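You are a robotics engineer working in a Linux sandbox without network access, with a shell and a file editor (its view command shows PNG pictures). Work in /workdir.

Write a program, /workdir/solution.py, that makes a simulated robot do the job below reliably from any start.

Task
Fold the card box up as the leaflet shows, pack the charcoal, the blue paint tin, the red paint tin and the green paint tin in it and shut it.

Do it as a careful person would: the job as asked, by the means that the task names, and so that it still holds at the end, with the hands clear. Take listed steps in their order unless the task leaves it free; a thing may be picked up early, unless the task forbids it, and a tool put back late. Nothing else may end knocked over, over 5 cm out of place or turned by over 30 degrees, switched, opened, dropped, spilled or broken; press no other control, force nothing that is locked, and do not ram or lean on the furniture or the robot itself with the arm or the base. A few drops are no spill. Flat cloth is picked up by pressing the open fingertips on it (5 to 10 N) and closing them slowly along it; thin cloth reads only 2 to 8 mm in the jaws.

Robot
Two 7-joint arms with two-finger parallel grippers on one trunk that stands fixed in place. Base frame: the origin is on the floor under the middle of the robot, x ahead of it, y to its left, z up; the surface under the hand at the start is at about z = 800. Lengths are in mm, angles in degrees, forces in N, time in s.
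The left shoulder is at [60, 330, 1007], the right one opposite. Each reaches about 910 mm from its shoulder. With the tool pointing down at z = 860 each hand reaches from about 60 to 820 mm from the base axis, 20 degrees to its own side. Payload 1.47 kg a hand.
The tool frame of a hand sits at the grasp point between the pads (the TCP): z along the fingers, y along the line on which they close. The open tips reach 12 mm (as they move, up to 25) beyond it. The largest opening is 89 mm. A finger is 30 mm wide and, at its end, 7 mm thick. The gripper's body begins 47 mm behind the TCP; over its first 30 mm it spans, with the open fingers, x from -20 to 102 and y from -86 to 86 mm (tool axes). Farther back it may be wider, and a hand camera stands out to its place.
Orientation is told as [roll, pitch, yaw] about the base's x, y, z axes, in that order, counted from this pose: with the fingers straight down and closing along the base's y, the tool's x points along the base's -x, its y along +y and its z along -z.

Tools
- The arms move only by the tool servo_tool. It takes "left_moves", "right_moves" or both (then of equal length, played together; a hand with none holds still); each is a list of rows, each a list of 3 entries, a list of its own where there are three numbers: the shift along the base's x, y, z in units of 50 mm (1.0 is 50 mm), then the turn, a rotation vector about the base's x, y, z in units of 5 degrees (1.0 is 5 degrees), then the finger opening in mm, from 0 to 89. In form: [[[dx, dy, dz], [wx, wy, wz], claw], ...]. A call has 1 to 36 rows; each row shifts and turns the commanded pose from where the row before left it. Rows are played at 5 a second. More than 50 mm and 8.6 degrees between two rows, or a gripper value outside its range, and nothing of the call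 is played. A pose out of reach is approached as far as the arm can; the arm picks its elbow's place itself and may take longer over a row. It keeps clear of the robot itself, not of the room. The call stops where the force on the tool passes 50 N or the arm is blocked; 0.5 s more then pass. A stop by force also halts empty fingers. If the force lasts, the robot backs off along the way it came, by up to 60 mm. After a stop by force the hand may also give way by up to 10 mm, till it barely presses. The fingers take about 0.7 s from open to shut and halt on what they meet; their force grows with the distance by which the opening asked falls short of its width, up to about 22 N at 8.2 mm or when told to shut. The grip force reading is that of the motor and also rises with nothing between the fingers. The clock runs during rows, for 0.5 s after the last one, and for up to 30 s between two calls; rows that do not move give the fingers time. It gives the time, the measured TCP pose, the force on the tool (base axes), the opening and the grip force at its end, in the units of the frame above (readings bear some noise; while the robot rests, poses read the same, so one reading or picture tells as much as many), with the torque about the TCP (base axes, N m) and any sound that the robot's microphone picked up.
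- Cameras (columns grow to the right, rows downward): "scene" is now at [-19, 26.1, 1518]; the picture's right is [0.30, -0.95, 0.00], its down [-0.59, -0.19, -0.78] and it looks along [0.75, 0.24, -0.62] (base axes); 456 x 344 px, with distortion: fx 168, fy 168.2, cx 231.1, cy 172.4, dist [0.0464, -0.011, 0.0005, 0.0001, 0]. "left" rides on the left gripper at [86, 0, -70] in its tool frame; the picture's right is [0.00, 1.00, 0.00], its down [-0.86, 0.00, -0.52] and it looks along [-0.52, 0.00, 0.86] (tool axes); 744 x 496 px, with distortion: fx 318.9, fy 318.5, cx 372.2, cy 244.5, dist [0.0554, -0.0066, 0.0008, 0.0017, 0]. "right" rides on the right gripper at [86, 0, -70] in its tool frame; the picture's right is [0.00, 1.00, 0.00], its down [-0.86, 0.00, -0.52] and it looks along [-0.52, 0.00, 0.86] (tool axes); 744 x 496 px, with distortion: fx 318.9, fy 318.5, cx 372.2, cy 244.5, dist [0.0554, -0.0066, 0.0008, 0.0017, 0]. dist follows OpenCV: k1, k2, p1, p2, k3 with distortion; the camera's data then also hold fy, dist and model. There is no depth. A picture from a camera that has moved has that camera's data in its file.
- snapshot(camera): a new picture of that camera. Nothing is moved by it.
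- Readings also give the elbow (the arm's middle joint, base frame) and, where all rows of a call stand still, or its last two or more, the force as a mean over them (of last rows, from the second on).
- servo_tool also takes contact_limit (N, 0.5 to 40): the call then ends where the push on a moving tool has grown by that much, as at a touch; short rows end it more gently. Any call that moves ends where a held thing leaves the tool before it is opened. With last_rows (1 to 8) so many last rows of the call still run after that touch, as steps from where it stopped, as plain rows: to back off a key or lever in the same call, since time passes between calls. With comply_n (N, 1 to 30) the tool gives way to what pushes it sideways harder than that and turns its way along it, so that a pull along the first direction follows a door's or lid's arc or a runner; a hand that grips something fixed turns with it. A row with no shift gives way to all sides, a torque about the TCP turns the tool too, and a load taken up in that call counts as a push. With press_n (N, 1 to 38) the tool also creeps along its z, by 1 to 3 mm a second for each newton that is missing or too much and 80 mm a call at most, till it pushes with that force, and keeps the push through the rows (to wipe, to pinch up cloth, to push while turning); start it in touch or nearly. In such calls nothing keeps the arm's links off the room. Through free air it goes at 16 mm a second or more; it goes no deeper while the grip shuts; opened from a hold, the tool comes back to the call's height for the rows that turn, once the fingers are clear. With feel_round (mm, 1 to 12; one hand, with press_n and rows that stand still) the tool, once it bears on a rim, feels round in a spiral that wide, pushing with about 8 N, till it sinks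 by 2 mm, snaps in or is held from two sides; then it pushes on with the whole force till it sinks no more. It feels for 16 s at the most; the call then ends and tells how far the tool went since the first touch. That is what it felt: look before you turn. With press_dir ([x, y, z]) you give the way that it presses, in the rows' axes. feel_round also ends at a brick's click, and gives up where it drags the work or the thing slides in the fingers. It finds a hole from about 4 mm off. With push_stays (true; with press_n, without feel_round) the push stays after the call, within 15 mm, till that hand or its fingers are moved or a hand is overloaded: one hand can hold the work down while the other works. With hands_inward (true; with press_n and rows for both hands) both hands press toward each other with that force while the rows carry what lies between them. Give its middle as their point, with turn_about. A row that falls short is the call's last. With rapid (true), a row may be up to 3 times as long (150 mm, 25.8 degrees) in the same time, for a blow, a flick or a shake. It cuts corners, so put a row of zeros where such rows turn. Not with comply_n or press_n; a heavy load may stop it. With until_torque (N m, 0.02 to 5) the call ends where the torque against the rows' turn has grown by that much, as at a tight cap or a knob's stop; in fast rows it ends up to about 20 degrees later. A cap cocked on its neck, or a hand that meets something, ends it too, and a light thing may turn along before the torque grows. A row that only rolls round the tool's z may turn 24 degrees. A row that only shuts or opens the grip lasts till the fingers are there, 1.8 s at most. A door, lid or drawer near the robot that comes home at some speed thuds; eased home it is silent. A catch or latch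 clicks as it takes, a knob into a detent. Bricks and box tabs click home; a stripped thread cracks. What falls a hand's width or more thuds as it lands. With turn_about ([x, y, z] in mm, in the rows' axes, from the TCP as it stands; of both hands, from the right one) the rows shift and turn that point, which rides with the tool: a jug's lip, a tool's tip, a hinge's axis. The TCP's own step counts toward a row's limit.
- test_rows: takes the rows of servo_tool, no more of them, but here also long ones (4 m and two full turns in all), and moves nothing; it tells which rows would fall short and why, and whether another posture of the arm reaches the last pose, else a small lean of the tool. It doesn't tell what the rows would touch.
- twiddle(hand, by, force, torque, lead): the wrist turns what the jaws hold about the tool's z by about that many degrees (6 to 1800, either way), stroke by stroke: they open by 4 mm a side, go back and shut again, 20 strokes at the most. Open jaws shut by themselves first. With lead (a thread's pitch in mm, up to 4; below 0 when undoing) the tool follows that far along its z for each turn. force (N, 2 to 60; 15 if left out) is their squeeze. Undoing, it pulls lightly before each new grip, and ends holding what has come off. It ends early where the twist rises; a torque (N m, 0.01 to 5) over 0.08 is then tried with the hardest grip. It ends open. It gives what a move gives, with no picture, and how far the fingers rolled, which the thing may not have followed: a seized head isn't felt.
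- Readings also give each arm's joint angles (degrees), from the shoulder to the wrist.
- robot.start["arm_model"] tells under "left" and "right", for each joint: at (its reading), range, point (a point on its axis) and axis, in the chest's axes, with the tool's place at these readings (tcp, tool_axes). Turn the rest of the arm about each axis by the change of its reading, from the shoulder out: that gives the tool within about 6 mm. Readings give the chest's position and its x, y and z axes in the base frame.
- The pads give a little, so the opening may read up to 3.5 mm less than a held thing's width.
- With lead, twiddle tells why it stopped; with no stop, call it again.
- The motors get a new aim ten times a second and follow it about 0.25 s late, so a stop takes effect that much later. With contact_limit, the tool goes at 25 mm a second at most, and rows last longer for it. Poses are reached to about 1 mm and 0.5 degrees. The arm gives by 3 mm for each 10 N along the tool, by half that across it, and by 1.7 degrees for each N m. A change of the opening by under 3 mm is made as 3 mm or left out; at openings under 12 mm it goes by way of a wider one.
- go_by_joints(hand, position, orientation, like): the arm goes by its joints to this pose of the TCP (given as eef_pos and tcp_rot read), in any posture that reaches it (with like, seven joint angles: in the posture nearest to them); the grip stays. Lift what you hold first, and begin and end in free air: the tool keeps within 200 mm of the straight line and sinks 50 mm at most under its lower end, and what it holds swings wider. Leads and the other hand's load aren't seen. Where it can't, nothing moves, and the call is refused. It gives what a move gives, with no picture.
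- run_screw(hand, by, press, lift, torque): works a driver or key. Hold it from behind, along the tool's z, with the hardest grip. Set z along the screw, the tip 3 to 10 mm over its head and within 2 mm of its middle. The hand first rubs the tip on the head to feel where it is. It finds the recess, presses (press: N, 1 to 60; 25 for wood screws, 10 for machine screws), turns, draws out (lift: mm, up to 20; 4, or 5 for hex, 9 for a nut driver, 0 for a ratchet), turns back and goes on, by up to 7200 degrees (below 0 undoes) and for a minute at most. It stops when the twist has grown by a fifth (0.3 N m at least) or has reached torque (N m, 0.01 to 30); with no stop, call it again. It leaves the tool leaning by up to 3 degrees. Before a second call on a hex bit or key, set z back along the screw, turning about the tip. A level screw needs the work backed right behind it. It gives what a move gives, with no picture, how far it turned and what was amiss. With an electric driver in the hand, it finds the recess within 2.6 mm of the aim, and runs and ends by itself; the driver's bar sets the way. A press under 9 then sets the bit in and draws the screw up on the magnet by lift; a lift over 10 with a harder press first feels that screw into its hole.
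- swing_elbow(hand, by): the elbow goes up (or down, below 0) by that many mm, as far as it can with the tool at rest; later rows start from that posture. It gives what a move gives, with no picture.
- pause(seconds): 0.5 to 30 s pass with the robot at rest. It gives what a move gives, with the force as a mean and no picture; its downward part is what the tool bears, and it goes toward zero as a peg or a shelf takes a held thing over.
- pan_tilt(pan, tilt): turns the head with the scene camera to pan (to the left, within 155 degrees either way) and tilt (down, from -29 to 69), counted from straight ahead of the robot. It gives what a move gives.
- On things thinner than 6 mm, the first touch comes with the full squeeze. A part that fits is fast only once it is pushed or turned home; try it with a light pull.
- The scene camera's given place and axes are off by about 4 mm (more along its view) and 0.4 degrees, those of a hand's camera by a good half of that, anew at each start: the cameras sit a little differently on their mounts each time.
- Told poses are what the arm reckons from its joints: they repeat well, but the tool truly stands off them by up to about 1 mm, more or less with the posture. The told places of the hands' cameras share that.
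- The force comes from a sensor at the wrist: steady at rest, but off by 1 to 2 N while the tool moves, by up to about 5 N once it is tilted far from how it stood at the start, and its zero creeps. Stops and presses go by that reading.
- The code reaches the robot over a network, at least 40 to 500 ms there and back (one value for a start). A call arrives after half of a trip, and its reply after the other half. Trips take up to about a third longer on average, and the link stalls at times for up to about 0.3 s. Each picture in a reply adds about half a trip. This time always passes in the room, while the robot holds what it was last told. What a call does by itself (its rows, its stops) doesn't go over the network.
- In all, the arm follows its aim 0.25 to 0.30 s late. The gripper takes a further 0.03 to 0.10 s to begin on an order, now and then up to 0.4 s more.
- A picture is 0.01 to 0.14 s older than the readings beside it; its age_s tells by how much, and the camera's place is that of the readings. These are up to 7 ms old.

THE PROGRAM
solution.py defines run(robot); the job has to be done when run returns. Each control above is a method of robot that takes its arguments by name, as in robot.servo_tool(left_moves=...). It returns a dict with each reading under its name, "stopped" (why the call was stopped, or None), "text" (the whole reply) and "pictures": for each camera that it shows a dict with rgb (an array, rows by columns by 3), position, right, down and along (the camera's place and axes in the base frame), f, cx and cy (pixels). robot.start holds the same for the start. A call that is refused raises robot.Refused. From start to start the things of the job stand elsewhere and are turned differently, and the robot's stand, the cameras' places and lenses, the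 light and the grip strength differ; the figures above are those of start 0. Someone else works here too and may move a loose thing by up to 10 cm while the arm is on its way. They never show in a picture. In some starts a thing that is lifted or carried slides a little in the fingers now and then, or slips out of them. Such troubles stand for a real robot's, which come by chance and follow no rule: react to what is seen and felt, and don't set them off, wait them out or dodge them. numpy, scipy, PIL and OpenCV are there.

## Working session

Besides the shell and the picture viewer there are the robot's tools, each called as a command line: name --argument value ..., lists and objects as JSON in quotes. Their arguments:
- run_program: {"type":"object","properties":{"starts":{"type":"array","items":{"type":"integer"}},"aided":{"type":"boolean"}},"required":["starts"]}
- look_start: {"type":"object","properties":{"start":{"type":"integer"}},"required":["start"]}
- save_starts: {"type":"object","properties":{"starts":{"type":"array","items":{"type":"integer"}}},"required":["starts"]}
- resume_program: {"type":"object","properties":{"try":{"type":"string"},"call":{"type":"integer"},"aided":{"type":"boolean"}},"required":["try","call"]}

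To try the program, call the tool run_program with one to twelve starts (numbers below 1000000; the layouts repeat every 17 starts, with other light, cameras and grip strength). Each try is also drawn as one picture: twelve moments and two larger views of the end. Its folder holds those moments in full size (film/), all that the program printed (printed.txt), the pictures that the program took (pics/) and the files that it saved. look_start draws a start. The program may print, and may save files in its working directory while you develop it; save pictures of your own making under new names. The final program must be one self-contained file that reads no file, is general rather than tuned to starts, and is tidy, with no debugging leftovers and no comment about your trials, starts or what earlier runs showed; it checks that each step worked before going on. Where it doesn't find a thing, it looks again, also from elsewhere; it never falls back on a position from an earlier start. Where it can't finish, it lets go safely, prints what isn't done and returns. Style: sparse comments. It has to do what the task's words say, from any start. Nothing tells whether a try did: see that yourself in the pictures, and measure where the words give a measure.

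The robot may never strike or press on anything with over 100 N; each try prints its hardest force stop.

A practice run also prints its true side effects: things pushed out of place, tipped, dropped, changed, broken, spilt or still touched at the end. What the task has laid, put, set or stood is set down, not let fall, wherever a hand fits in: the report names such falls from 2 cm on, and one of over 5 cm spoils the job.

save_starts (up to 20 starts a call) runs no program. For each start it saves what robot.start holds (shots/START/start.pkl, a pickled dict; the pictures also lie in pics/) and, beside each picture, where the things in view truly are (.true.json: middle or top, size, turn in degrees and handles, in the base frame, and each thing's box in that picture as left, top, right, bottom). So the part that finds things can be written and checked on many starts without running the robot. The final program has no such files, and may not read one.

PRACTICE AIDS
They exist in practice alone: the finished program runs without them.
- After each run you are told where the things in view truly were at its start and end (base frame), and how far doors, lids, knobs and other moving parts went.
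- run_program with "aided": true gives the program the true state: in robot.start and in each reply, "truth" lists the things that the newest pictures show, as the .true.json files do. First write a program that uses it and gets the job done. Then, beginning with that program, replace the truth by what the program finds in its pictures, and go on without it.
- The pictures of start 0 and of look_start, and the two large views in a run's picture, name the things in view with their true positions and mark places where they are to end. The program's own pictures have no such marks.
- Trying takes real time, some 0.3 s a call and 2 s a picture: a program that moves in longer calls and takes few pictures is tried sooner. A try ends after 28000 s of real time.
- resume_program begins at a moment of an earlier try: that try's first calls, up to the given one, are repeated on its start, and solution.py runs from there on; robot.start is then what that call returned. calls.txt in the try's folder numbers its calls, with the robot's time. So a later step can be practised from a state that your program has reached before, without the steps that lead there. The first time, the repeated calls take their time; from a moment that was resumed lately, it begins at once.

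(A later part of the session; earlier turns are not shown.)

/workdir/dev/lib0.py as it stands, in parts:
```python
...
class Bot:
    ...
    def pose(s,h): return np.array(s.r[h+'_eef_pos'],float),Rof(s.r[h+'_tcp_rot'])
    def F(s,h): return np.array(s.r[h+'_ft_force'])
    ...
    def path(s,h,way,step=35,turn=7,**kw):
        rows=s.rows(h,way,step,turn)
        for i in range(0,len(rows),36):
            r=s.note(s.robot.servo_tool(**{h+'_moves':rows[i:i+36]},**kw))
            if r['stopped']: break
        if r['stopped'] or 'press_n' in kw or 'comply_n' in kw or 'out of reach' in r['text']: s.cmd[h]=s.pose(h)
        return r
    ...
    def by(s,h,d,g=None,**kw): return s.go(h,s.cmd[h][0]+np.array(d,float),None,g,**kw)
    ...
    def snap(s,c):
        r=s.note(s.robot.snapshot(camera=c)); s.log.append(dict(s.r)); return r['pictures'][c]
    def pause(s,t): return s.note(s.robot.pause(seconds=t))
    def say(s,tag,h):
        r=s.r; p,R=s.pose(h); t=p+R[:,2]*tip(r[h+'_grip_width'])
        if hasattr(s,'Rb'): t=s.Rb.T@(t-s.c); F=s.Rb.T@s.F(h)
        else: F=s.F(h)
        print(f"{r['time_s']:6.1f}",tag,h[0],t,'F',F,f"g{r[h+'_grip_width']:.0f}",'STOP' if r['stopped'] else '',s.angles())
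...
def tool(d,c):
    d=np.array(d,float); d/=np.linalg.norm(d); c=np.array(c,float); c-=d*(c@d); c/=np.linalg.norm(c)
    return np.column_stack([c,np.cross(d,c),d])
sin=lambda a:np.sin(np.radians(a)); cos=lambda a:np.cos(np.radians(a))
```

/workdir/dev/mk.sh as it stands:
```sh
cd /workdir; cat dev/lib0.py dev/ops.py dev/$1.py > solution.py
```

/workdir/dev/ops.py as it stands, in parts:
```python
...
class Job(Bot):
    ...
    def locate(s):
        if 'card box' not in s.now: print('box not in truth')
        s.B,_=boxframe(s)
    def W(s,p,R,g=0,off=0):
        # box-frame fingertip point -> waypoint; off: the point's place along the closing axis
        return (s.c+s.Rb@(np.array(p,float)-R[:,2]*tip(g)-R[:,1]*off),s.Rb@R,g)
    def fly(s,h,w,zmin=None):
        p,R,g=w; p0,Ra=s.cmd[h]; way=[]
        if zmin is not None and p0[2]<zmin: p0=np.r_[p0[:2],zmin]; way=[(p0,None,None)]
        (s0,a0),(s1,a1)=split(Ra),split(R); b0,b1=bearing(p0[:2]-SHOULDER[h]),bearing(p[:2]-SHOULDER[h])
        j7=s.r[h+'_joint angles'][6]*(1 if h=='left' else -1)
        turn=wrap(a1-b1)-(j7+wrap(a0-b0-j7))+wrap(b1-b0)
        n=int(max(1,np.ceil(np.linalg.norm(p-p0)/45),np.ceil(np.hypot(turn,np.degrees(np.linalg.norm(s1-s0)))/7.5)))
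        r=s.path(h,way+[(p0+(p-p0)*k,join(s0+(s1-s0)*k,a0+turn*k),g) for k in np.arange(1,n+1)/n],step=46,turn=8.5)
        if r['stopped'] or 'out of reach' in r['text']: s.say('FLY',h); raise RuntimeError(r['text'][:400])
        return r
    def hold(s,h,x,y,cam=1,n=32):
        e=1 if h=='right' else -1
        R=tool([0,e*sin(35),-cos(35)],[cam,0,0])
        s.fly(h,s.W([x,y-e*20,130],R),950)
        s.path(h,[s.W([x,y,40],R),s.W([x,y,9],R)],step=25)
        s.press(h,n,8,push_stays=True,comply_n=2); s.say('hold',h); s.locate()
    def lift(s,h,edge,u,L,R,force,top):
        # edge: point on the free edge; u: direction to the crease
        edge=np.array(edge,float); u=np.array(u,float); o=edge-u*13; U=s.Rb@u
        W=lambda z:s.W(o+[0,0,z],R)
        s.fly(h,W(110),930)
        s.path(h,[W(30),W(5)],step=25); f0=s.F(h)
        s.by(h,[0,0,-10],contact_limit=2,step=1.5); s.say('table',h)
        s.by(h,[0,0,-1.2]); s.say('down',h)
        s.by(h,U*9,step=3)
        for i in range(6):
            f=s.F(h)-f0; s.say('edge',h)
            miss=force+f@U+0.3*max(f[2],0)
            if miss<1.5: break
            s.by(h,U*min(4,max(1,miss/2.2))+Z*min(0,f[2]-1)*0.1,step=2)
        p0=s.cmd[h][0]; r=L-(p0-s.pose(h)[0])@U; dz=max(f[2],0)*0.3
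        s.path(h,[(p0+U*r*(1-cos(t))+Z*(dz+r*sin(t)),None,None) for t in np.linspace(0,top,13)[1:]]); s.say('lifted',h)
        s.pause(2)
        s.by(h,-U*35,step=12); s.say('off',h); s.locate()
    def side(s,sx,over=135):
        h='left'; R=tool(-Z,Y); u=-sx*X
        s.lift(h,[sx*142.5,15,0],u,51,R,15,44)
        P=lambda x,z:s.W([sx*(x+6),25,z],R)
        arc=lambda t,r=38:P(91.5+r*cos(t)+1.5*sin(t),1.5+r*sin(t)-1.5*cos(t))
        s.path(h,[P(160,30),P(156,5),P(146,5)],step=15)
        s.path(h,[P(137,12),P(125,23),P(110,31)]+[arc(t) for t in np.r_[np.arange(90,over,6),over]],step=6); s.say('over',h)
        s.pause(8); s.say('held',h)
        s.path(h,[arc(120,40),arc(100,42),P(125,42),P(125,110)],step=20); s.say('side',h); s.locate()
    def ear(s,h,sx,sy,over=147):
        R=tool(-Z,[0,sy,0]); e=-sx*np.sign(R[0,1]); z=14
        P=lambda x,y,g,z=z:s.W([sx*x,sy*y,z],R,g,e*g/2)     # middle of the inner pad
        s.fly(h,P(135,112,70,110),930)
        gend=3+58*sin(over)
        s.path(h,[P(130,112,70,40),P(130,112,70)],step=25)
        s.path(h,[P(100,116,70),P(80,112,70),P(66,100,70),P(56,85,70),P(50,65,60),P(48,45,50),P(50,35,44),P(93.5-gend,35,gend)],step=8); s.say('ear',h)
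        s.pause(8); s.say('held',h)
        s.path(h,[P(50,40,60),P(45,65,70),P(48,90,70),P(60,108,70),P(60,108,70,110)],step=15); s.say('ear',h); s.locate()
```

resume_program --try "runs/016_start5" --call 4 --aided true

```text
start 5: the program ran to its end; ended at 147 s after 48 calls; force stops 0; side effects: paint parcel is still touched; picture: runs/019_start5/film.png
truly, at the start (base frame, mm): card box middle [488.0, 195.0, 801.0], turned -1.0 degrees; charcoal middle [533.0, -293.0, 819.0], turned -12.0 degrees; card box inside top [488.0, 197.0, 803.0], turned -1.0 degrees; blue paint tin middle [551.0, -91.0, 819.0], turned -25.0 degrees; red paint tin middle [602.0, -169.0, 819.0], turned -10.0 degrees; green paint tin middle [519.0, -211.0, 819.0], turned 5.0 degrees; card box left side middle [371.0, 198.0, 801.0], turned to 0.0 degrees (shut 90.0, open 0.0); card box left front ear middle [368.0, 90.0, 801.0], turned to -0.0 degrees (shut 90.0, open 0.0); goods board middle [559.0, -197.0, 804.0], turned -15.0 degrees; card box front wall middle [485.0, 88.0, 801.0], turned to -0.0 degrees (shut 90.0, open 0.0); card box wall top middle [485.0, 59.0, 801.0], turned to -0.0 degrees (shut 90.0, open 0.0); card box left back ear middle [374.0, 305.0, 801.0], turned to 0.0 degrees (shut 90.0, open 0.0); card box inner wall middle [484.0, 31.0, 801.0], turned to -0.0 degrees (shut 90.0, open 0.0); card box back wall middle [491.0, 302.0, 801.0], turned to -0.0 degrees (shut 90.0, open 0.0); card box right side middle [605.0, 192.0, 801.0], turned to 0.0 degrees (shut 90.0, open 0.0); card box right front ear middle [602.0, 85.0, 801.0], turned to -0.0 degrees (shut 90.0, open 0.0)
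truly, at the end (base frame, mm): card box middle [490.0, 191.0, 801.0], turned -3.0 degrees; charcoal middle [533.0, -293.0, 819.0], turned -12.0 degrees; card box inside top [490.0, 192.0, 803.0], turned -3.0 degrees; blue paint tin middle [551.0, -91.0, 819.0], turned -25.0 degrees; red paint tin middle [602.0, -169.0, 819.0], turned -10.0 degrees; green paint tin middle [519.0, -211.0, 819.0], turned 5.0 degrees; card box back wall middle [495.0, 298.0, 802.0], turned to 0.0 degrees (shut 90.0, open 0.0); card box right back ear middle [563.0, 266.0, 833.0], turned to 88.0 degrees (shut 90.0, open 0.0); card box left back ear middle [417.0, 282.0, 835.0], turned to 69.4 degrees (shut 90.0, open 0.0); card box right side middle [587.0, 186.0, 827.0], turned to 77.7 degrees (shut 90.0, open 0.0); card box left side middle [388.0, 195.0, 825.0], turned to 66.9 degrees (shut 90.0, open 0.0); card box lid middle [500.0, 400.0, 802.0], turned to -0.1 degrees (shut 90.0, open 0.0); card box right lid wing middle [606.0, 398.0, 802.0], turned to 0.0 degrees (shut 90.0, open 0.0); card box front wall middle [485.0, 83.0, 802.0], turned to 0.1 degrees (shut 90.0, open 0.0); card box left lid wing middle [393.0, 408.0, 802.0], turned to 0.0 degrees (shut 90.0, open 0.0); card box right front ear middle [582.0, 79.0, 826.0], turned to 0.0 degrees (shut 90.0, open 0.0)
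truly, parts that move: card box left side turns from 90 (shut) to 0 (open) degrees: 0 at the start, 0 to 129.7 on the way, 66.9 at the end; card box left front ear turns from 90 (shut) to 0 (open) degrees: -0 at the start, -0 to -0 on the way, 0 at the end; card box front wall turns from 90 (shut) to 0 (open) degrees: -0 at the start, -0 to 0.1 on the way, 0.1 at the end; card box wall top turns from 90 (shut) to 0 (open) degrees: -0 at the start, -0 to -0 on the way, -0 at the end; card box left back ear turns from 90 (shut) to 0 (open) degrees: 0 at the start, 0 to 147.9 on the way, 69.4 at the end; card box inner wall turns from 90 (shut) to 0 (open) degrees: -0 at the start, -0 to -0 on the way, -0 at the end; card box back wall turns from 90 (shut) to 0 (open) degrees: -0 at the start, -0 to -0 on the way, 0 at the end; card box right side turns from 90 (shut) to 0 (open) degrees: 0 at the start, 0 to 132.2 on the way, 77.7 at the end
] g0   box 492 196 801 -2 t0
  32.0 lifted l [-132.1   17.    32.7] F [-13.1   1.1   5. ] g0  ls=40 box 493 196 801 -2 t0
  36.7 off l [-161.7   15.9   32.7] F [-0.   0.1 -0.3] g0  ls=18 box 494 196 801 -2 t0
  42.9 over l [-73.7  25.3  28.3] F [-3.4 -0.7  1.5] g0  ls=130 box 498 195 801 -4 t0
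  51.5 held l [-73.6  25.4  28.2] F [-3.1 -1.1  1.1] g0  ls=130 box 498 195 801 -4 t0
  53.8 side l [-132.5   26.2  109.5] F [-0.2  0.1 -0.6] g0  ls=76 box 498 195 801 -4 t0
  53.8 R r [ -1.8 -41.3   5.1] F [ 2.8 -1.3 31.9] g0  ls=76 box 498 195 801 -4 t0
  59.4 table l [154.5  15.   -0.2] F [-0.1  0.2 -0.1] g0 STOP ls=76 box 498 195 801 -4 t0
  60.3 down l [155.4  15.6  -0. ] F [-0.7  0.4  2.4] g0  ls=76 box 498 195 801 -4 t0
  61.8 edge l [148.1  15.8  -0.1] F [4.2 0.2 1.5] g0  ls=76 box 498 195 801 -4 t0
  63.0 edge l [146.3  16.4   0.7] F [ 8.1  0.6 -0.1] g0  ls=76 rs=1 box 497 195 801 -4 t0
  64.1 edge l [145.1  16.6   1.5] F [10.5  0.6  0. ] g0  ls=76 rs=2 box 496 195 801 -3 t0
  65.2 edge l [143.2  17.5   1.8] F [11.9  1.1  0.3] g0  ls=76 rs=2 box 495 195 801 -3 t0
  66.0 edge l [142.2  18.3   1.6] F [12.5  1.6  0.4] g0  ls=76 rs=2 box 494 195 801 -3 t0
  66.9 edge l [141.8  18.5   2.4] F [13.9  2.2 -0.5] g0  ls=76 rs=3 box 494 195 801 -3 t0
  70.0 lifted l [128.8  18.5  34. ] F [9.8 2.3 3.3] g0  ls=76 rs=42 box 493 195 801 -3 t0
  73.9 off l [157.1  15.5  28. ] F [ 0.1  0.3 -0.2] g0  ls=76 rs=19 box 493 195 801 -3 t0
  80.1 over l [73.8 25.7 31.1] F [2.1 0.6 1.9] g0  ls=76 rs=131 box 493 195 801 -3 t0
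  88.7 held l [73.2 25.8 30.1] F [1.2 1.4 1.3] g0  ls=76 rs=132 box 493 195 801 -3 t0
  91.0 side l [131.9  25.5 110.2] F [-0.1  0.1 -0.3] g0  ls=76 rs=78 box 493 195 801 -3 t0
  91.0 R r [ -1.2 -40.6   5.1] F [-1.5 -2.7 32.3] g0  ls=76 rs=78 box 493 195 801 -3 t0
  99.8 ear l [76.9 36.8 13.8] F [-0.3 -0.8  0. ] g35  ls=76 rbe=148 rs=87 box 493 196 801 -3 t0
 108.4 held l [76.8 37.1 13.8] F [ 0.4  0.3 -0.2] g35  ls=76 rbe=148 rs=88 box 493 196 801 -3 t0
 111.9 ear l [ 95.7 110.5 110.2] F [-0.1  0.1 -0.3] g70  ls=76 rbe=88 rs=78 box 493 196 801 -3 t0
 121.5 ear l [-75.7  36.2  13.5] F [-2.   0.9  0.1] g34  lbe=148 ls=92 rbe=88 rs=78 box 493 196 801 -3 t0
 130.2 held l [-75.7  35.8  13.8] F [-1.9  1.2 -0.9] g34  lbe=147 ls=91 rbe=88 rs=78 box 493 196 801 -3 t0
 134.4 ear l [-93.5 109.4 109.9] F [-0.4  0.4  0.1] g70  lbe=69 ls=67 rbe=88 rs=78 box 493 196 801 -3 t0
 147.3 hold l [ 1.9 50.3  4.4] F [-2.5 -1.5 31.4] g0  lbe=69 ls=67 rbe=88 rs=78 box 490 191 801 -3 t0
```

```bash
cd /workdir; python3 - <<'EOF'
s=open('dev/ops.py').read()
s=s.replace("s.path(h,[P(50,40,60),P(45,65,70),P(48,90,70),P(60,108,70),P(60,108,70,110)],step=15); s.say('ear',h); s.locate()",
"s.path(h,[P(54,37,54),P(54,40,56,60),P(54,40,56,110)],step=12); s.say('ear',h); s.locate()")
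s=s.replace("s.fly(h,P(135,112,70,110),930)","s.fly(h,P(135,112,70,110),930); print(s.r[h+'_joint angles'],s.r[h+'_elbow'])")
s=s.replace("s.pause(8); s.say('held',h)\n        s.path(h,[P(54","s.pause(8); s.say('held',h); print(s.r[h+'_joint angles'],s.r[h+'_elbow'])\n        s.path(h,[P(54")
open('dev/ops.py','w').write(s)
EOF
cat > dev/e5.py <<'EOF'
def run(robot):
    b=Job(robot)
    b.ear('left',1,1); b.ear('left',-1,1)
    b.fly('left',b.W([0,150,250],tool(-Z,Y)))
    b.by('right',[0,-30,130])
    b.fly('right',b.W([0,-220,200],tool(-Z,X)))
    b.hold('left',0,55)
    b.ear('right',1,-1); b.ear('right',-1,-1)
    b.fly('right',b.W([0,-200,170],tool(-Z,X),89)); b.snap('right')
EOF
sh dev/mk.sh e5; grep -n " 91.0 s" runs/019_start5/calls.txt
```

```text
36:36 91.0 s servo_tool
```

resume_program --try "runs/019_start5" --call 36 --aided true

```text
start 5: the program ran to its end; ended at 190 s after 28 calls; force stops 2, the hardest at 57 N; side effects: paint parcel is still touched; picture: runs/020_start5/film.png
truly, at the start (base frame, mm): card box middle [488.0, 195.0, 801.0], turned -1.0 degrees; charcoal middle [533.0, -293.0, 819.0], turned -12.0 degrees; card box inside top [488.0, 197.0, 803.0], turned -1.0 degrees; blue paint tin middle [551.0, -91.0, 819.0], turned -25.0 degrees; red paint tin middle [602.0, -169.0, 819.0], turned -10.0 degrees; green paint tin middle [519.0, -211.0, 819.0], turned 5.0 degrees; card box left side middle [371.0, 198.0, 801.0], turned to 0.0 degrees (shut 90.0, open 0.0); card box left front ear middle [368.0, 90.0, 801.0], turned to -0.0 degrees (shut 90.0, open 0.0); goods board middle [559.0, -197.0, 804.0], turned -15.0 degrees; card box front wall middle [485.0, 88.0, 801.0], turned to -0.0 degrees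 (shut 90.0, open 0.0); card box wall top middle [485.0, 59.0, 801.0], turned to -0.0 degrees (shut 90.0, open 0.0); card box left back ear middle [374.0, 305.0, 801.0], turned to 0.0 degrees (shut 90.0, open 0.0); card box inner wall middle [484.0, 31.0, 801.0], turned to -0.0 degrees (shut 90.0, open 0.0); card box back wall middle [491.0, 302.0, 801.0], turned to -0.0 degrees (shut 90.0, open 0.0); card box right side middle [605.0, 192.0, 801.0], turned to 0.0 degrees (shut 90.0, open 0.0); card box right front ear middle [602.0, 85.0, 801.0], turned to -0.0 degrees (shut 90.0, open 0.0)
truly, at the end (base frame, mm): card box middle [493.0, 194.0, 801.0], turned -3.0 degrees; charcoal middle [533.0, -293.0, 819.0], turned -12.0 degrees; card box inside top [493.0, 196.0, 803.0], turned -3.0 degrees; blue paint tin middle [551.0, -91.0, 819.0], turned -25.0 degrees; red paint tin middle [602.0, -169.0, 819.0], turned -10.0 degrees; green paint tin middle [519.0, -211.0, 819.0], turned 5.0 degrees; card box back wall middle [498.0, 301.0, 801.0], turned to 0.0 degrees (shut 90.0, open 0.0); card box right back ear middle [573.0, 270.0, 837.0], turned to 87.4 degrees (shut 90.0, open 0.0); card box left back ear middle [426.0, 277.0, 834.0], turned to 86.7 degrees (shut 90.0, open 0.0); card box right side middle [595.0, 189.0, 825.0], turned to 64.2 degrees (shut 90.0, open 0.0); card box left side middle [395.0, 199.0, 826.0], turned to 74.7 degrees (shut 90.0, open 0.0); card box lid middle [503.0, 403.0, 801.0], turned to -0.0 degrees (shut 90.0, open 0.0); card box right lid wing middle [610.0, 401.0, 802.0], turned to 0.0 degrees (shut 90.0, open 0.0); card box left lid wing middle [397.0, 412.0, 802.0], turned to 0.0 degrees (shut 90.0, open 0.0); card box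 inner wall middle [485.0, 30.0, 802.0], turned to 0.0 degrees (shut 90.0, open 0.0); card box front wall middle [487.0, 87.0, 801.0], turned to -0.0 degrees (shut 90.0, open 0.0)
truly, parts that move: card box left side turns from 90 (shut) to 0 (open) degrees: 0 at the start, 0 to 129.7 on the way, 74.7 at the end; card box left front ear turns from 90 (shut) to 0 (open) degrees: -0 at the start, -0.7 to 65.9 on the way, 65.2 at the end; card box front wall turns from 90 (shut) to 0 (open) degrees: -0 at the start, -0 to 0.1 on the way, -0 at the end; card box wall top turns from 90 (shut) to 0 (open) degrees: -0 at the start, -0 to -0 on the way, 0 at the end; card box left back ear turns from 90 (shut) to 0 (open) degrees: 0 at the start, 0 to 146.9 on the way, 86.7 at the end; card box inner wall turns from 90 (shut) to 0 (open) degrees: -0 at the start, -0 to -0 on the way, 0 at the end; card box back wall turns from 90 (shut) to 0 (open) degrees: -0 at the start, -0 to -0 on the way, 0 at the end; card box right side turns from 90 (shut) to 0 (open) degrees: 0 at the start, 0 to 132.2 on the way, 64.2 at the end
[15.4, 30.1, -16.3, 83.8, 8.7, 67.5, 84.8] [248.2, 294.2, 1234.9]
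 100.5 ear l [76.2 35.9 14.4] F [-0.4 -0.5 -0.1] g34  ls=76 rbe=148 rs=88 box 493 196 801 -3 t0
 109.2 held l [75.9 35.6 13.6] F [0.1 0.9 0.4] g34  ls=76 rbe=148 rs=88 box 493 196 801 -3 t0
[25.1, 19.8, -14.6, 114.9, 6.9, 46.1, 93.8] [199.1, 279.9, 1266.0]
 111.9 ear l [ 81.8  40.  109.4] F [-0.1 -0.  -0.2] g54  ls=76 rbe=88 rs=69 box 493 196 801 -3 t0
[19.5, -40.5, -15.5, 157.1, -11.3, 62.8, 100.0] [-78.9, 394.1, 1263.0]
 121.3 ear l [-76.1  34.3  13.8] F [-2.   0.7 -1. ] g35  lbe=147 ls=90 rbe=88 rs=69 box 493 196 801 -3 t0
 129.9 held l [-75.8  34.5  13.9] F [-2.  -0.5 -1. ] g35  lbe=147 ls=90 rbe=88 rs=69 box 493 196 801 -3 t0
[27.5, -5.9, -12.7, 147.2, -2.3, 38.7, 103.9] [83.8, 331.0, 1304.0]
 132.7 ear l [-81.4  39.4 110.9] F [-0.   0.2 -0.2] g57  lbe=87 ls=71 rbe=88 rs=69 box 493 196 801 -3 t0
 146.2 hold l [ 2.2 55.4  4.3] F [-2.6 -1.3 32.8] g0  lbe=87 ls=71 rbe=88 rs=69 box 489 190 801 -3 t0
[40.2, 69.9, -38.2, 21.7, 37.3, 93.7, 120.8] [302.1, -168.0, 1068.8]
 156.8 ear r [ 76.  -44.5   1.2] F [  2.2 -10.8  16.6] g36  lbe=87 ls=71 rbe=88 rfe=1 rs=88 box 489 191 801 -3 t0
 165.4 held r [ 76.1 -44.1   1.2] F [  2.8 -10.6  16.6] g36  lbe=87 ls=71 rbe=88 rfe=1 rs=87 box 489 191 801 -3 t0
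[60.8, 59.4, -34.9, 57.8, 31.9, 71.1, 124.1] [219.9, -105.0, 1119.0]
 168.9 ear r [ 74.3 -42.4  83.5] F [ 0.1  0.3 -0.1] g55  lbe=87 ls=71 rbe=87 rfe=1 rs=64 box 489 191 801 -3 t0
[98.6, 9.0, -41.2, 119.9, 9.4, 53.6, 145.4] [81.9, -241.1, 1289.9]
 176.1 ear r [-131.  -110.7  -12.6] F [-5.4 -2.4  6.9] g73 STOP lbe=87 lfe=66 ls=83 rbe=87 rs=64 box 490 192 801 -3 t0
 184.8 held r [-132.7 -111.1  -12. ] F [-9.5 -4.3  9.7] g69  lbe=87 lfe=65 ls=78 rbe=87 rs=64 box 491 193 801 -3 t0
[86.6, 26.6, -34.9, 115.2, 24.8, 47.9, 126.9] [100.0, -161.9, 1250.1]
 186.0 ear r [-141.1 -107.2  -12.9] F [-11.2  -1.7   9.1] g56 STOP lbe=87 lfe=65 ls=76 rbe=87 rs=64 box 492 194 801 -3 t0
```

```bash
cd /workdir; python3 - <<'EOF'
s=open('dev/ops.py').read()
a=s.index("    def ear(s")
s=s[:a]+'''    def ear(s,h,sx,sy,over=146,r=38):
        R=tool(-Z,[0,sy,0]); e=-sx*np.sign(R[0,1])
        def P(t,z=14,out=0):
            xi=np.interp(t,[90,130],[95,91.5])-r*sin(t)+np.interp(t,[70,100],[8,0])+out; xo=np.interp(t,[0,90,130],[150,113,93])+out
            y=78+r*cos(t)+15+np.interp(t,[0,90,150],[-8,1.5,1.5])
            return s.W([sx*xi,sy*y,z],R,xo-xi,e*(xo-xi)/2)
        s.fly(h,P(0,110,24),930)
        s.path(h,[P(0,40,24),P(0,14,24)],step=25)
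        s.path(h,[P(t) for t in np.r_[0:over:10,over]],step=9); s.say('ear',h)
        s.pause(8); s.say('held',h)
        s.path(h,[P(t) for t in np.arange(140,59,-10)]+[P(60,110)],step=20); s.say('ear',h); s.locate()
'''
s=s.replace("""        if r['stopped'] or 'out of reach' in r['text']: s.say('FLY',h); raise RuntimeError(r['text'][:400])
""","""        if r['stopped'] or 'out of reach' in r['text']: s.say('FLY',h); raise RuntimeError(r['text'][:400])
        pm,Rm=s.pose(h)
        if np.linalg.norm(pm-p)>2.5 or Rot.from_matrix(Rm@R.T).magnitude()>0.012:
            print('   resync',h,pm-p,Rot.from_matrix(Rm@R.T).as_rotvec(degrees=True)); s.cmd[h]=(pm,Rm); s.path(h,[w])
""")
open('dev/ops.py','w').write(s)
EOF
sh dev/mk.sh e5
```

```text
(no output)
```

resume_program --try "runs/019_start5" --call 36 --aided true

```text
start 5: the program ran to its end; ended at 193 s after 29 calls; force stops 0; side effects: paint parcel is still touched; picture: runs/021_start5/film.png
truly, at the start (base frame, mm): card box middle [488.0, 195.0, 801.0], turned -1.0 degrees; charcoal middle [533.0, -293.0, 819.0], turned -12.0 degrees; card box inside top [488.0, 197.0, 803.0], turned -1.0 degrees; blue paint tin middle [551.0, -91.0, 819.0], turned -25.0 degrees; red paint tin middle [602.0, -169.0, 819.0], turned -10.0 degrees; green paint tin middle [519.0, -211.0, 819.0], turned 5.0 degrees; card box left side middle [371.0, 198.0, 801.0], turned to 0.0 degrees (shut 90.0, open 0.0); card box left front ear middle [368.0, 90.0, 801.0], turned to -0.0 degrees (shut 90.0, open 0.0); goods board middle [559.0, -197.0, 804.0], turned -15.0 degrees; card box front wall middle [485.0, 88.0, 801.0], turned to -0.0 degrees (shut 90.0, open 0.0); card box wall top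 middle [485.0, 59.0, 801.0], turned to -0.0 degrees (shut 90.0, open 0.0); card box left back ear middle [374.0, 305.0, 801.0], turned to 0.0 degrees (shut 90.0, open 0.0); card box inner wall middle [484.0, 31.0, 801.0], turned to -0.0 degrees (shut 90.0, open 0.0); card box back wall middle [491.0, 302.0, 801.0], turned to -0.0 degrees (shut 90.0, open 0.0); card box right side middle [605.0, 192.0, 801.0], turned to 0.0 degrees (shut 90.0, open 0.0); card box right front ear middle [602.0, 85.0, 801.0], turned to -0.0 degrees (shut 90.0, open 0.0)
truly, at the end (base frame, mm): card box middle [489.0, 191.0, 801.0], turned -3.0 degrees; charcoal middle [533.0, -293.0, 819.0], turned -12.0 degrees; card box inside top [489.0, 192.0, 803.0], turned -3.0 degrees; blue paint tin middle [551.0, -91.0, 819.0], turned -25.0 degrees; red paint tin middle [602.0, -169.0, 819.0], turned -10.0 degrees; green paint tin middle [519.0, -211.0, 819.0], turned 5.0 degrees; card box back wall middle [495.0, 298.0, 801.0], turned to 0.0 degrees (shut 90.0, open 0.0); card box right back ear middle [562.0, 266.0, 832.0], turned to 87.7 degrees (shut 90.0, open 0.0); card box left back ear middle [424.0, 274.0, 833.0], turned to 86.8 degrees (shut 90.0, open 0.0); card box right side middle [586.0, 185.0, 827.0], turned to 78.0 degrees (shut 90.0, open 0.0); card box left side middle [392.0, 196.0, 826.0], turned to 76.5 degrees (shut 90.0, open 0.0); card box lid middle [500.0, 400.0, 801.0], turned to -0.0 degrees (shut 90.0, open 0.0); card box right front ear middle [553.0, 107.0, 833.0], turned to 86.3 degrees (shut 90.0, open 0.0); card box left front ear middle [416.0, 115.0, 833.0], turned to 87.7 degrees (shut 90.0, open 0.0); card box left lid wing middle [394.0, 408.0, 802.0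], turned to 0.0 degrees (shut 90.0, open 0.0); card box inner wall middle [481.0, 26.0, 802.0], turned to -0.0 degrees (shut 90.0, open 0.0)
truly, parts that move: card box left side turns from 90 (shut) to 0 (open) degrees: 0 at the start, 0 to 89.4 on the way, 76.5 at the end; card box left front ear turns from 90 (shut) to 0 (open) degrees: -0 at the start, -0 to 148 on the way, 87.7 at the end; card box front wall turns from 90 (shut) to 0 (open) degrees: -0 at the start, -0 to 0.1 on the way, 0 at the end; card box wall top turns from 90 (shut) to 0 (open) degrees: -0 at the start, -0 to -0 on the way, -0 at the end; card box left back ear turns from 90 (shut) to 0 (open) degrees: 0 at the start, 0 to 147.3 on the way, 86.8 at the end; card box inner wall turns from 90 (shut) to 0 (open) degrees: -0 at the start, -0 to -0 on the way, -0 at the end; card box back wall turns from 90 (shut) to 0 (open) degrees: -0 at the start, -0 to -0 on the way, 0 at the end; card box right side turns from 90 (shut) to 0 (open) degrees: 0 at the start, 0 to 89.7 on the way, 78 at the end
  99.0 ear l [82.1 63.1 13.5] F [-0.7 -0.2  0.1] g23  ls=76 rbe=148 rs=88 box 493 195 801 -3 t0
 107.6 held l [82.1 63.4 13.4] F [-0.2  0.1  0.1] g23  ls=76 rbe=148 rs=88 box 493 196 801 -3 t0
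 111.1 ear l [ 97.7 111.  109.7] F [-0.4  0.1 -0.2] g54  ls=76 rbe=88 rs=78 box 493 196 801 -3 t0
 119.2 ear l [-82.7  62.9  13. ] F [-2.   1.2 -1.1] g22  lbe=147 ls=89 rbe=88 rs=78 box 493 196 801 -3 t0
 127.8 held l [-82.3  63.   13.1] F [-2.6  0.7 -2.2] g22  lbe=147 ls=89 rbe=88 rs=78 box 493 196 801 -3 t0
 131.4 ear l [-97.9 110.5 109.6] F [-0.3 -0.  -0.1] g54  lbe=87 ls=76 rbe=88 rs=78 box 493 196 801 -3 t0
   resync right [ -7.2  -3.5 -25.6] [-1.3  0.7 -0.6]
 145.4 hold l [ 1.7 55.1  4.6] F [-2.5 -0.7 31.8] g0  lbe=87 ls=76 rbe=88 rs=78 box 489 190 801 -3 t0
 155.2 ear r [ 81.8 -64.2  14.6] F [ 2.  -1.9  0.4] g23  lbe=87 ls=76 rbe=88 rfe=146 rs=90 box 489 190 801 -3 t0
 163.8 held r [ 81.5 -64.   14.6] F [ 1.8 -1.6  0.1] g23  lbe=87 ls=76 rbe=88 rfe=145 rs=90 box 489 190 801 -3 t0
 168.1 ear r [  97.6 -109.6  109.6] F [-0.   0.4  0.1] g54  lbe=87 ls=76 rbe=88 rfe=86 rs=78 box 489 190 801 -3 t0
 177.4 ear r [-82.  -62.3  14.2] F [-0.3 -0.9 -0.2] g23  lbe=87 lfe=148 ls=89 rbe=88 rfe=86 rs=78 box 489 191 801 -3 t0
 186.1 held r [-82.2 -62.   14.3] F [-0.   0.1  0. ] g23  lbe=87 lfe=148 ls=89 rbe=88 rfe=86 rs=78 box 489 191 801 -3 t0
 189.5 ear r [ -98.5 -110.   109.7] F [ 0.1 -0.1  0.2] g54  lbe=87 lfe=88 ls=76 rbe=88 rfe=86 rs=78 box 489 191 801 -3 t0
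```

```bash
cd /workdir; python3 - <<'EOF'
s=open('dev/ops.py').read()
a=s.index("    def lift(s"); b=s.index("    def ear(s")
s=s[:a]+'''    def catch(s,h,edge,u,R,force):
        # fingertips on the table, pressed against the free edge; u: direction to the crease
        edge=np.array(edge,float); u=np.array(u,float); o=edge-u*14; U=s.Rb@u
        W=lambda z:s.W(o+[0,0,z],R)
        s.fly(h,W(110),930)
        s.path(h,[W(30),W(5)],step=25); f0=s.F(h)
        s.by(h,[0,0,-10],contact_limit=2,step=1.5); s.say('table',h)
        s.path(h,[(s.cmd[h][0]-Z*1.2,None,None),(s.cmd[h][0]-Z*1.2+U*9,None,None)],step=3)
        for i in range(6):
            f=s.F(h)-f0; s.say('edge',h)
            miss=force+f@U+0.3*max(f[2],0)
            if miss<1.5: break
            s.by(h,U*min(5,max(1,miss/1.5))+Z*min(0,f[2]-1)*0.1,step=2)
        p=s.Rb.T@(s.pose(h)[0]-s.c)
        return p@u+7-edge@u,(s.cmd[h][0]-s.pose(h)[0])@U
    def side(s,sx,over=136):
        h='left'; R=tool(-Z,Y); u=-sx*X
        d,pre=s.catch(h,[sx*142.5,15,0],u,R,14); print('shift',d,'pre',pre)
        def P(t,z=None):
            r=np.interp(t,[0,40,70,100,130],[51-pre,51-pre,45,44,39]); k=np.interp(t,[40,90],[1,0.3])
            return s.W([sx*(91.5-d*k+r*cos(t)+1.5*sin(t)+7),15,z or 1.5+r*sin(t)-1.5*cos(t)],R)
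        s.path(h,[P(t) for t in np.arange(4,41,4)]); s.say('40',h)
        s.path(h,[P(t) for t in np.r_[46:over:6,over]]); s.say('over',h)
        s.pause(7); s.say('held',h)
        s.path(h,[P(t) for t in (120,100,80,60)]+[P(60,110)],step=20); s.say('side',h); s.locate()
    def front(s):
        h='right'; R=tool(-Z,X)
        d,pre=s.catch(h,[0,-187,0],Y,R,8); print('shift',d,'pre',pre)
        def P(t):
            r=np.interp(t,[0,40,70,90],[105.5-pre,105.5-pre,100,99]); k=np.interp(t,[40,90],[1,0.3])
            return s.W([0,-81.5+d*k-r*cos(t)-1.5*sin(t)-7,1.5+r*sin(t)-1.5*cos(t)],R)
        s.path(h,[P(t) for t in np.r_[2:10:2,10:41:3]]); s.say('40',h)
        s.path(h,[P(t) for t in np.arange(45,91,5)],step=10); s.say('90',h)
        def Q(t,z=None):
            r=np.interp(t,[0,40,180],[41,36,36])
            y=-81.5+6.3*sin(t/2)+r*sin(t)-1.5*cos(t)-np.interp(t,[80,100],[7,0]); back=min(y,np.interp(t,[100,125],[-89,-83]))
            return s.W([0,y,z or 52.5+6.3*cos(t/2)+r*cos(t)+1.5*sin(t)],R,y-back,-(y-back)/2)
        for a in range(0,180,30):
            s.path(h,[Q(t) for t in np.arange(a+5,a+31,5)]); s.say(f'roll{a+30}',h)
        s.path(h,[(None,None,0)]*4); s.say('pinch',h)
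        s.pause(2)
        s.path(h,[(None,None,50)]*2); s.say('open',h)
        s.by(h,Z*110); s.say('up',h)
'''+s[b:]
open('dev/ops.py','w').write(s)
EOF
cat > dev/e5.py <<'EOF'
def run(robot):
    b=Job(robot)
    b.front()
    b.fly('right',b.W([0,-60,120],tool(-Z,X),89)); b.snap('right')
EOF
sh dev/mk.sh e5; tail -4 runs/021_start5/calls.txt
```

```text
62 186.1 s pause
63 189.5 s servo_tool
64 192.6 s servo_tool
65 192.8 s snapshot
```

resume_program --try "runs/021_start5" --call 65 --aided true

```text
start 5: the program ran to its end; ended at 228 s after 19 calls; force stops 0; side effects: paint parcel is still touched; picture: runs/022_start5/film.png
truly, at the start (base frame, mm): card box middle [488.0, 195.0, 801.0], turned -1.0 degrees; charcoal middle [533.0, -293.0, 819.0], turned -12.0 degrees; card box inside top [488.0, 197.0, 803.0], turned -1.0 degrees; blue paint tin middle [551.0, -91.0, 819.0], turned -25.0 degrees; red paint tin middle [602.0, -169.0, 819.0], turned -10.0 degrees; green paint tin middle [519.0, -211.0, 819.0], turned 5.0 degrees; card box left side middle [371.0, 198.0, 801.0], turned to 0.0 degrees (shut 90.0, open 0.0); card box left front ear middle [368.0, 90.0, 801.0], turned to -0.0 degrees (shut 90.0, open 0.0); goods board middle [559.0, -197.0, 804.0], turned -15.0 degrees; card box front wall middle [485.0, 88.0, 801.0], turned to -0.0 degrees (shut 90.0, open 0.0); card box wall top middle [485.0, 59.0, 801.0], turned to -0.0 degrees (shut 90.0, open 0.0); card box left back ear middle [374.0, 305.0, 801.0], turned to 0.0 degrees (shut 90.0, open 0.0); card box inner wall middle [484.0, 31.0, 801.0], turned to -0.0 degrees (shut 90.0, open 0.0); card box back wall middle [491.0, 302.0, 801.0], turned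 to -0.0 degrees (shut 90.0, open 0.0); card box right side middle [605.0, 192.0, 801.0], turned to 0.0 degrees (shut 90.0, open 0.0); card box right front ear middle [602.0, 85.0, 801.0], turned to -0.0 degrees (shut 90.0, open 0.0)
truly, at the end (base frame, mm): card box middle [490.0, 191.0, 801.0], turned -3.0 degrees; charcoal middle [533.0, -293.0, 819.0], turned -12.0 degrees; card box inside top [490.0, 193.0, 803.0], turned -3.0 degrees; green paint tin middle [519.0, -211.0, 819.0], turned 5.0 degrees; card box back wall middle [495.0, 298.0, 801.0], turned to 0.1 degrees (shut 90.0, open 0.0); card box right back ear middle [563.0, 267.0, 832.0], turned to 87.7 degrees (shut 90.0, open 0.0); card box left back ear middle [424.0, 274.0, 833.0], turned to 86.8 degrees (shut 90.0, open 0.0); card box right side middle [586.0, 186.0, 827.0], turned to 78.0 degrees (shut 90.0, open 0.0); card box left front ear middle [417.0, 115.0, 833.0], turned to 87.7 degrees (shut 90.0, open 0.0); card box right front ear middle [554.0, 108.0, 833.0], turned to 86.2 degrees (shut 90.0, open 0.0); card box left side middle [392.0, 196.0, 826.0], turned to 76.5 degrees (shut 90.0, open 0.0); card box lid middle [500.0, 400.0, 802.0], turned to -0.1 degrees (shut 90.0, open 0.0); card box front wall middle [484.0, 84.0, 802.0], turned to 0.9 degrees (shut 90.0, open 0.0); card box wall top middle [483.0, 55.0, 802.0], turned to -0.6 degrees (shut 90.0, open 0.0); card box inner wall middle [481.0, 27.0, 802.0], turned to -0.3 degrees (shut 90.0, open 0.0); card box left lid wing middle [394.0, 409.0, 802.0], turned to 0.0 degrees (shut 90.0, open 0.0)
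truly, parts that move: card box left side turns from 90 (shut) to 0 (open) degrees: 0 at the start, 0 to 89.4 on the way, 76.5 at the end; card box left front ear turns from 90 (shut) to 0 (open) degrees: -0 at the start, -0 to 148 on the way, 87.7 at the end; card box front wall turns from 90 (shut) to 0 (open) degrees: -0 at the start, -0 to 0.9 on the way, 0.9 at the end; card box wall top turns from 90 (shut) to 0 (open) degrees: -0 at the start, -0.6 to -0 on the way, -0.6 at the end; card box left back ear turns from 90 (shut) to 0 (open) degrees: 0 at the start, 0 to 147.3 on the way, 86.8 at the end; card box inner wall turns from 90 (shut) to 0 (open) degrees: -0 at the start, -0.3 to -0 on the way, -0.3 at the end; card box back wall turns from 90 (shut) to 0 (open) degrees: -0 at the start, -0 to 0.1 on the way, 0.1 at the end; card box right side turns from 90 (shut) to 0 (open) degrees: 0 at the start, 0 to 89.7 on the way, 78 at the end
 197.5 table r [  -0.6 -200.1    1.2] F [-0.2  0.2  0.2] g0 STOP lbe=87 lfe=88 ls=76 rbe=88 rs=78 box 489 191 801 -3 t0
 198.9 edge r [  -0.3 -194.7    1. ] F [-2.8 -6.1  4.5] g0  lbe=87 lfe=88 ls=76 rbe=88 rfe=86 rs=78 box 489 191 801 -3 t0
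 199.8 edge r [  -0.3 -194.2    1. ] F [-2.2 -8.8  4.9] g0  lbe=87 lfe=88 ls=76 rbe=88 rfe=86 rs=78 box 489 191 801 -3 t0
shift -0.08393137598733347 pre 4.948688410366086
 203.5 40 r [  -0.4 -166.4   64.8] F [0.2 0.1 0.2] g0  fw=1 lbe=87 lfe=88 ls=76 rbe=88 rfe=86 rs=78 wt=-1 box 490 191 801 -3 t0
 206.1 90 r [  0.5 -90.1 100.6] F [0.2 0.2 0.2] g0  fw=1 lbe=87 lfe=88 ls=76 rbe=88 rfe=86 rs=78 wt=-1 box 490 191 801 -3 t0
 208.0 roll30 r [ -0.3 -79.2  92.1] F [-0.   0.2  0.4] g19  fw=1 lbe=87 lfe=88 ls=76 rbe=88 rfe=86 rs=78 wt=-1 box 490 191 801 -3 t0
 210.4 roll60 r [  0.7 -71.6  77.6] F [0.2 0.1 0.4] g34  fw=1 lbe=87 lfe=88 ls=76 rbe=88 rfe=86 rs=78 wt=-1 box 490 191 801 -3 t0
 212.3 roll90 r [  0.3 -66.7  59. ] F [ 0.  -0.2  0.6] g45  fw=1 lbe=87 lfe=88 ls=76 rbe=88 rfe=86 rs=78 wt=-1 box 490 191 801 -3 t0
 214.7 roll120 r [  0.2 -63.8  38.8] F [0.1 0.3 0.1] g39  fw=1 lbe=87 lfe=88 ls=76 rbe=88 rfe=86 rs=78 wt=-1 box 490 191 801 -3 t0
 217.1 roll150 r [  0.  -69.3  24. ] F [0.1 0.4 0.3] g26  fw=1 lbe=87 lfe=88 ls=76 rbe=88 rfe=86 rs=78 wt=-1 box 490 191 801 -3 t0
 218.9 roll180 r [ -0.3 -78.1  16.9] F [0.1 0.5 0.2] g9  fw=1 lbe=87 lfe=88 ls=76 rbe=88 rfe=86 rs=78 wt=-1 box 490 191 801 -3 t0
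 220.6 pinch r [ -0.  -78.6  17.1] F [-0.5  0.1  0.1] g0  fw=1 lbe=87 lfe=88 ls=76 rbe=88 rfe=86 rs=78 wt=-1 box 490 191 801 -3 t0
 224.7 open r [ -0.3 -78.2  19.3] F [-0.   0.4  0.2] g50  fw=1 lbe=87 lfe=88 ls=76 rbe=88 rfe=86 rs=78 wt=-1 box 490 191 801 -3 t0
 226.2 up r [ -0.2 -78.2 129.1] F [-0.   0.4 -0.2] g50  fw=1 lbe=87 lfe=88 ls=76 rbe=88 rfe=86 rs=78 wt=-1 box 490 191 801 -3 t0
```

```bash
cd /workdir; cat > dev/e5.py <<'EOF'
def run(robot):
    s=b=Job(robot)
    h='right'; R=tool(-Z,X)
    d,pre=s.catch(h,[0,-187,0],Y,R,8); print('shift',d,'pre',pre)
    def P(t):
        r=np.interp(t,[0,40,70,90],[105.5-pre,105.5-pre,100,99]); k=np.interp(t,[40,90],[1,0.3])
        return s.W([0,-81.5+d*k-r*cos(t)-1.5*sin(t)-7,1.5+r*sin(t)-1.5*cos(t)],R)
    print(s.Rb.T@(s.cmd[h][0]-s.c),s.Rb.T@(P(0)[0]-s.c))
    for t in (1,2,3,4,6,8,10,12,14,17,20,24,28):
        s.path(h,[P(t)]); s.say(f'{t}',h); print([s.now[n]['now'] for n in ('card box front wall','card box wall top','card box inner wall')])
EOF
sh dev/mk.sh e5
```

```text
(no output)
```

resume_program --try "runs/021_start5" --call 65 --aided true

```text
start 5: the program ran to its end; ended at 211 s after 18 calls; force stops 0; side effects: paint parcel is still touched; picture: runs/023_start5/film.png
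truly, at the start (base frame, mm): card box middle [488.0, 195.0, 801.0], turned -1.0 degrees; charcoal middle [533.0, -293.0, 819.0], turned -12.0 degrees; card box inside top [488.0, 197.0, 803.0], turned -1.0 degrees; blue paint tin middle [551.0, -91.0, 819.0], turned -25.0 degrees; red paint tin middle [602.0, -169.0, 819.0], turned -10.0 degrees; green paint tin middle [519.0, -211.0, 819.0], turned 5.0 degrees; card box left side middle [371.0, 198.0, 801.0], turned to 0.0 degrees (shut 90.0, open 0.0); card box left front ear middle [368.0, 90.0, 801.0], turned to -0.0 degrees (shut 90.0, open 0.0); goods board middle [559.0, -197.0, 804.0], turned -15.0 degrees; card box front wall middle [485.0, 88.0, 801.0], turned to -0.0 degrees (shut 90.0, open 0.0); card box wall top middle [485.0, 59.0, 801.0], turned to -0.0 degrees (shut 90.0, open 0.0); card box left back ear middle [374.0, 305.0, 801.0], turned to 0.0 degrees (shut 90.0, open 0.0); card box inner wall middle [484.0, 31.0, 801.0], turned to -0.0 degrees (shut 90.0, open 0.0); card box back wall middle [491.0, 302.0, 801.0], turned to -0.0 degrees (shut 90.0, open 0.0); card box right side middle [605.0, 192.0, 801.0], turned to 0.0 degrees (shut 90.0, open 0.0); card box right front ear middle [602.0, 85.0, 801.0], turned to -0.0 degrees (shut 90.0, open 0.0)
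truly, at the end (base frame, mm): card box middle [490.0, 192.0, 801.0], turned -3.0 degrees; charcoal middle [533.0, -293.0, 819.0], turned -12.0 degrees; card box inside top [490.0, 194.0, 803.0], turned -3.0 degrees; blue paint tin middle [551.0, -91.0, 819.0], turned -25.0 degrees; green paint tin middle [519.0, -211.0, 819.0], turned 5.0 degrees; card box back wall middle [495.0, 299.0, 802.0], turned to 0.1 degrees (shut 90.0, open 0.0); card box right back ear middle [563.0, 268.0, 832.0], turned to 87.7 degrees (shut 90.0, open 0.0); card box inner wall middle [482.0, 27.0, 802.0], turned to -0.2 degrees (shut 90.0, open 0.0); card box left back ear middle [424.0, 275.0, 833.0], turned to 86.7 degrees (shut 90.0, open 0.0); card box wall top middle [483.0, 56.0, 802.0], turned to -0.3 degrees (shut 90.0, open 0.0); card box front wall middle [484.0, 85.0, 802.0], turned to 0.5 degrees (shut 90.0, open 0.0); card box right side middle [587.0, 187.0, 827.0], turned to 78.0 degrees (shut 90.0, open 0.0); card box left front ear middle [417.0, 116.0, 833.0], turned to 87.7 degrees (shut 90.0, open 0.0); card box right front ear middle [554.0, 108.0, 833.0], turned to 86.2 degrees (shut 90.0, open 0.0); card box left side middle [392.0, 197.0, 826.0], turned to 76.5 degrees (shut 90.0, open 0.0); card box lid middle [500.0, 401.0, 802.0], turned to -0.1 degrees (shut 90.0, open 0.0)
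truly, parts that move: card box left side turns from 90 (shut) to 0 (open) degrees: 0 at the start, 0 to 76.5 on the way, 76.5 at the end; card box left front ear turns from 90 (shut) to 0 (open) degrees: -0 at the start, -0 to 87.7 on the way, 87.7 at the end; card box front wall turns from 90 (shut) to 0 (open) degrees: -0 at the start, -0 to 12.2 on the way, 0.5 at the end; card box wall top turns from 90 (shut) to 0 (open) degrees: -0 at the start, -0.3 to 10.3 on the way, -0.3 at the end; card box left back ear turns from 90 (shut) to 0 (open) degrees: 0 at the start, 0 to 86.8 on the way, 86.7 at the end; card box inner wall turns from 90 (shut) to 0 (open) degrees: -0 at the start, -0.2 to 9.3 on the way, -0.2 at the end; card box back wall turns from 90 (shut) to 0 (open) degrees: -0 at the start, -0 to 0.1 on the way, 0.1 at the end; card box right side turns from 90 (shut) to 0 (open) degrees: 0 at the start, 0 to 78 on the way, 78 at the end
 197.5 table r [  -0.6 -200.1    1.2] F [-0.2  0.2  0.2] g0 STOP lbe=87 lfe=88 ls=76 rbe=88 rs=78 box 489 191 801 -3 t0
 198.9 edge r [  -0.3 -194.7    1. ] F [-2.8 -6.1  4.5] g0  lbe=87 lfe=88 ls=76 rbe=88 rfe=86 rs=78 box 489 191 801 -3 t0
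 199.8 edge r [  -0.3 -194.2    1. ] F [-2.2 -8.8  4.9] g0  lbe=87 lfe=88 ls=76 rbe=88 rfe=86 rs=78 box 489 191 801 -3 t0
shift -0.08393137598733347 pre 4.948688410366086
[  -0.7 -189.1   23.2] [  -0.  -189.1   23.2]
 200.8 1 r [  -0. -194.    1.] F [-3.2 -8.2  3.3] g0  lbe=87 lfe=88 ls=76 rbe=88 rfe=86 rs=78 box 490 191 801 -3 t0
[0.0, -0.0, -0.0]
 201.6 2 r [   0.1 -194.     1.3] F [-1.3 -7.1 -0.2] g0  lbe=87 lfe=88 ls=76 rbe=88 rfe=86 rs=78 box 490 191 801 -3 t0
[0.2, -0.0, -0.0]
 202.5 3 r [   0.3 -194.1    3.5] F [ 0.2 -6.2  0.2] g0  fw=1 lbe=87 lfe=88 ls=76 rbe=88 rfe=86 rs=78 wt=0 box 490 191 801 -3 t0
[1.0, 0.5, 0.3]
 203.4 4 r [   0.3 -193.6    5. ] F [-1.4 -6.6  0.2] g0  fw=1 iw=1 lbe=87 lfe=88 ls=76 rbe=88 rfe=86 rs=78 wt=1 box 490 191 801 -3 t0
[1.3, 0.9, 0.8]
 204.3 6 r [   0.4 -193.2    9. ] F [-0.5 -7.4  0. ] g0  fw=2 iw=2 lbe=87 lfe=88 ls=76 rbe=88 rfe=86 rs=78 wt=2 box 490 191 801 -3 t0
[2.2, 2.2, 2.0]
 205.1 8 r [   0.5 -192.9   12.6] F [-0.2 -6.5  0.2] g0  fw=4 iw=3 lbe=87 lfe=88 ls=76 rbe=88 rfe=86 rs=78 wt=3 box 490 191 801 -3 t0
[3.5, 3.0, 2.7]
 206.0 10 r [   0.3 -192.    16.4] F [-0.6 -6.5  0. ] g0  fw=5 iw=4 lbe=87 lfe=88 ls=76 rbe=88 rfe=86 rs=78 wt=4 box 490 191 801 -3 t0
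[4.6, 4.0, 3.7]
 206.9 12 r [   0.3 -191.4   19.8] F [-0.4 -6.3  0.5] g0  fw=6 iw=5 lbe=87 lfe=88 ls=76 rbe=88 rfe=86 rs=78 wt=5 box 490 192 801 -3 t0
[5.5, 5.1, 4.6]
 207.8 14 r [   0.3 -190.5   23.3] F [ 0.4 -6.1  0.2] g0  fw=7 iw=5 lbe=87 lfe=88 ls=76 rbe=88 rfe=86 rs=78 wt=6 box 490 192 801 -3 t0
[6.6, 5.8, 5.3]
 208.6 17 r [   0.7 -189.    28. ] F [-0.2 -6.   0.7] g0  fw=8 iw=7 lbe=87 lfe=88 ls=76 rbe=88 rfe=86 rs=78 wt=7 box 490 192 801 -3 t0
[7.9, 7.3, 6.6]
 209.5 20 r [   0.5 -187.1   33.4] F [-0.2 -5.7  0.8] g0  fw=10 iw=8 lbe=87 lfe=88 ls=76 rbe=88 rfe=86 rs=78 wt=9 box 490 192 801 -3 t0
[9.8, 8.7, 7.9]
 210.4 24 r [   0.5 -184.2   40.1] F [-0.5 -5.3  0.8] g0  fw=12 iw=9 lbe=87 lfe=88 ls=76 rbe=88 rfe=86 rs=78 wt=10 box 490 192 801 -3 t0
[12.2, 10.3, 9.3]
 211.4 28 r [  -0.4 -177.3   47. ] F [-0.   0.4  0.1] g0  fw=0 lbe=87 lfe=88 ls=76 rbe=88 rfe=86 rs=78 box 490 192 801 -3 t0
[0.5, -0.3, -0.2]
```

```bash
cd /workdir; python3 - <<'EOF'
s=open('dev/ops.py').read()
a=s.index("    def front(s"); b=s.index("    def ear(s")
s=s[:a]+'''    def front(s):
        h='right'; R=tool(-Z,X)
        d,pre=s.catch(h,[0,-187,0],Y,R,11); print('shift',d,'pre',pre)
        def Q(a,t,r,d=0):
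            u=lambda b:np.array([-cos(b),sin(b)]); b=a+t
            y,z=np.array([-81.5+d,1.5])+51*u(a)+6.3*u(a+t/2)+r*u(b)-1.5*np.array([sin(b),cos(b)])
            y-=np.interp(b,[170,190],[7,0]); back=min(y,np.interp(b,[190,215],[-89,-83])) if a>=90 else y
            return s.W([0,y,z],R,y-back,-(y-back)/2)
        for T in (np.arange(4,21,4),np.arange(24,41,4),np.arange(45,66,5)):
            s.path(h,[Q(0,t,np.interp(t,[0,12,45,65],[48.2-pre,46-pre,46-pre,41]),d) for t in T]); s.say('inner',h)
        for a0 in (0,30,60):
            s.path(h,[Q(a,65,np.interp(a,[0,40],[41,37])) for a in np.arange(a0+5,a0+31,5)]); s.say('wall',h)
        for T in ((70,75,80,85,90),np.arange(95,121,5),np.arange(125,151,5),np.arange(155,181,5)):
            s.path(h,[Q(90,t,36) for t in T]); s.say('roll',h)
        s.path(h,[(None,None,0)]*4); s.say('pinch',h)
        s.pause(2)
        s.path(h,[(None,None,50)]*2); s.say('open',h)
        s.by(h,Z*110); s.say('up',h)
'''+s[b:]
open('dev/ops.py','w').write(s)
EOF
cat > dev/e5.py <<'EOF'
def run(robot):
    b=Job(robot)
    b.front()
    b.fly('right',b.W([0,-60,120],tool(-Z,X),89)); b.snap('right')
EOF
sh dev/mk.sh e5
```

```text
(no output)
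```

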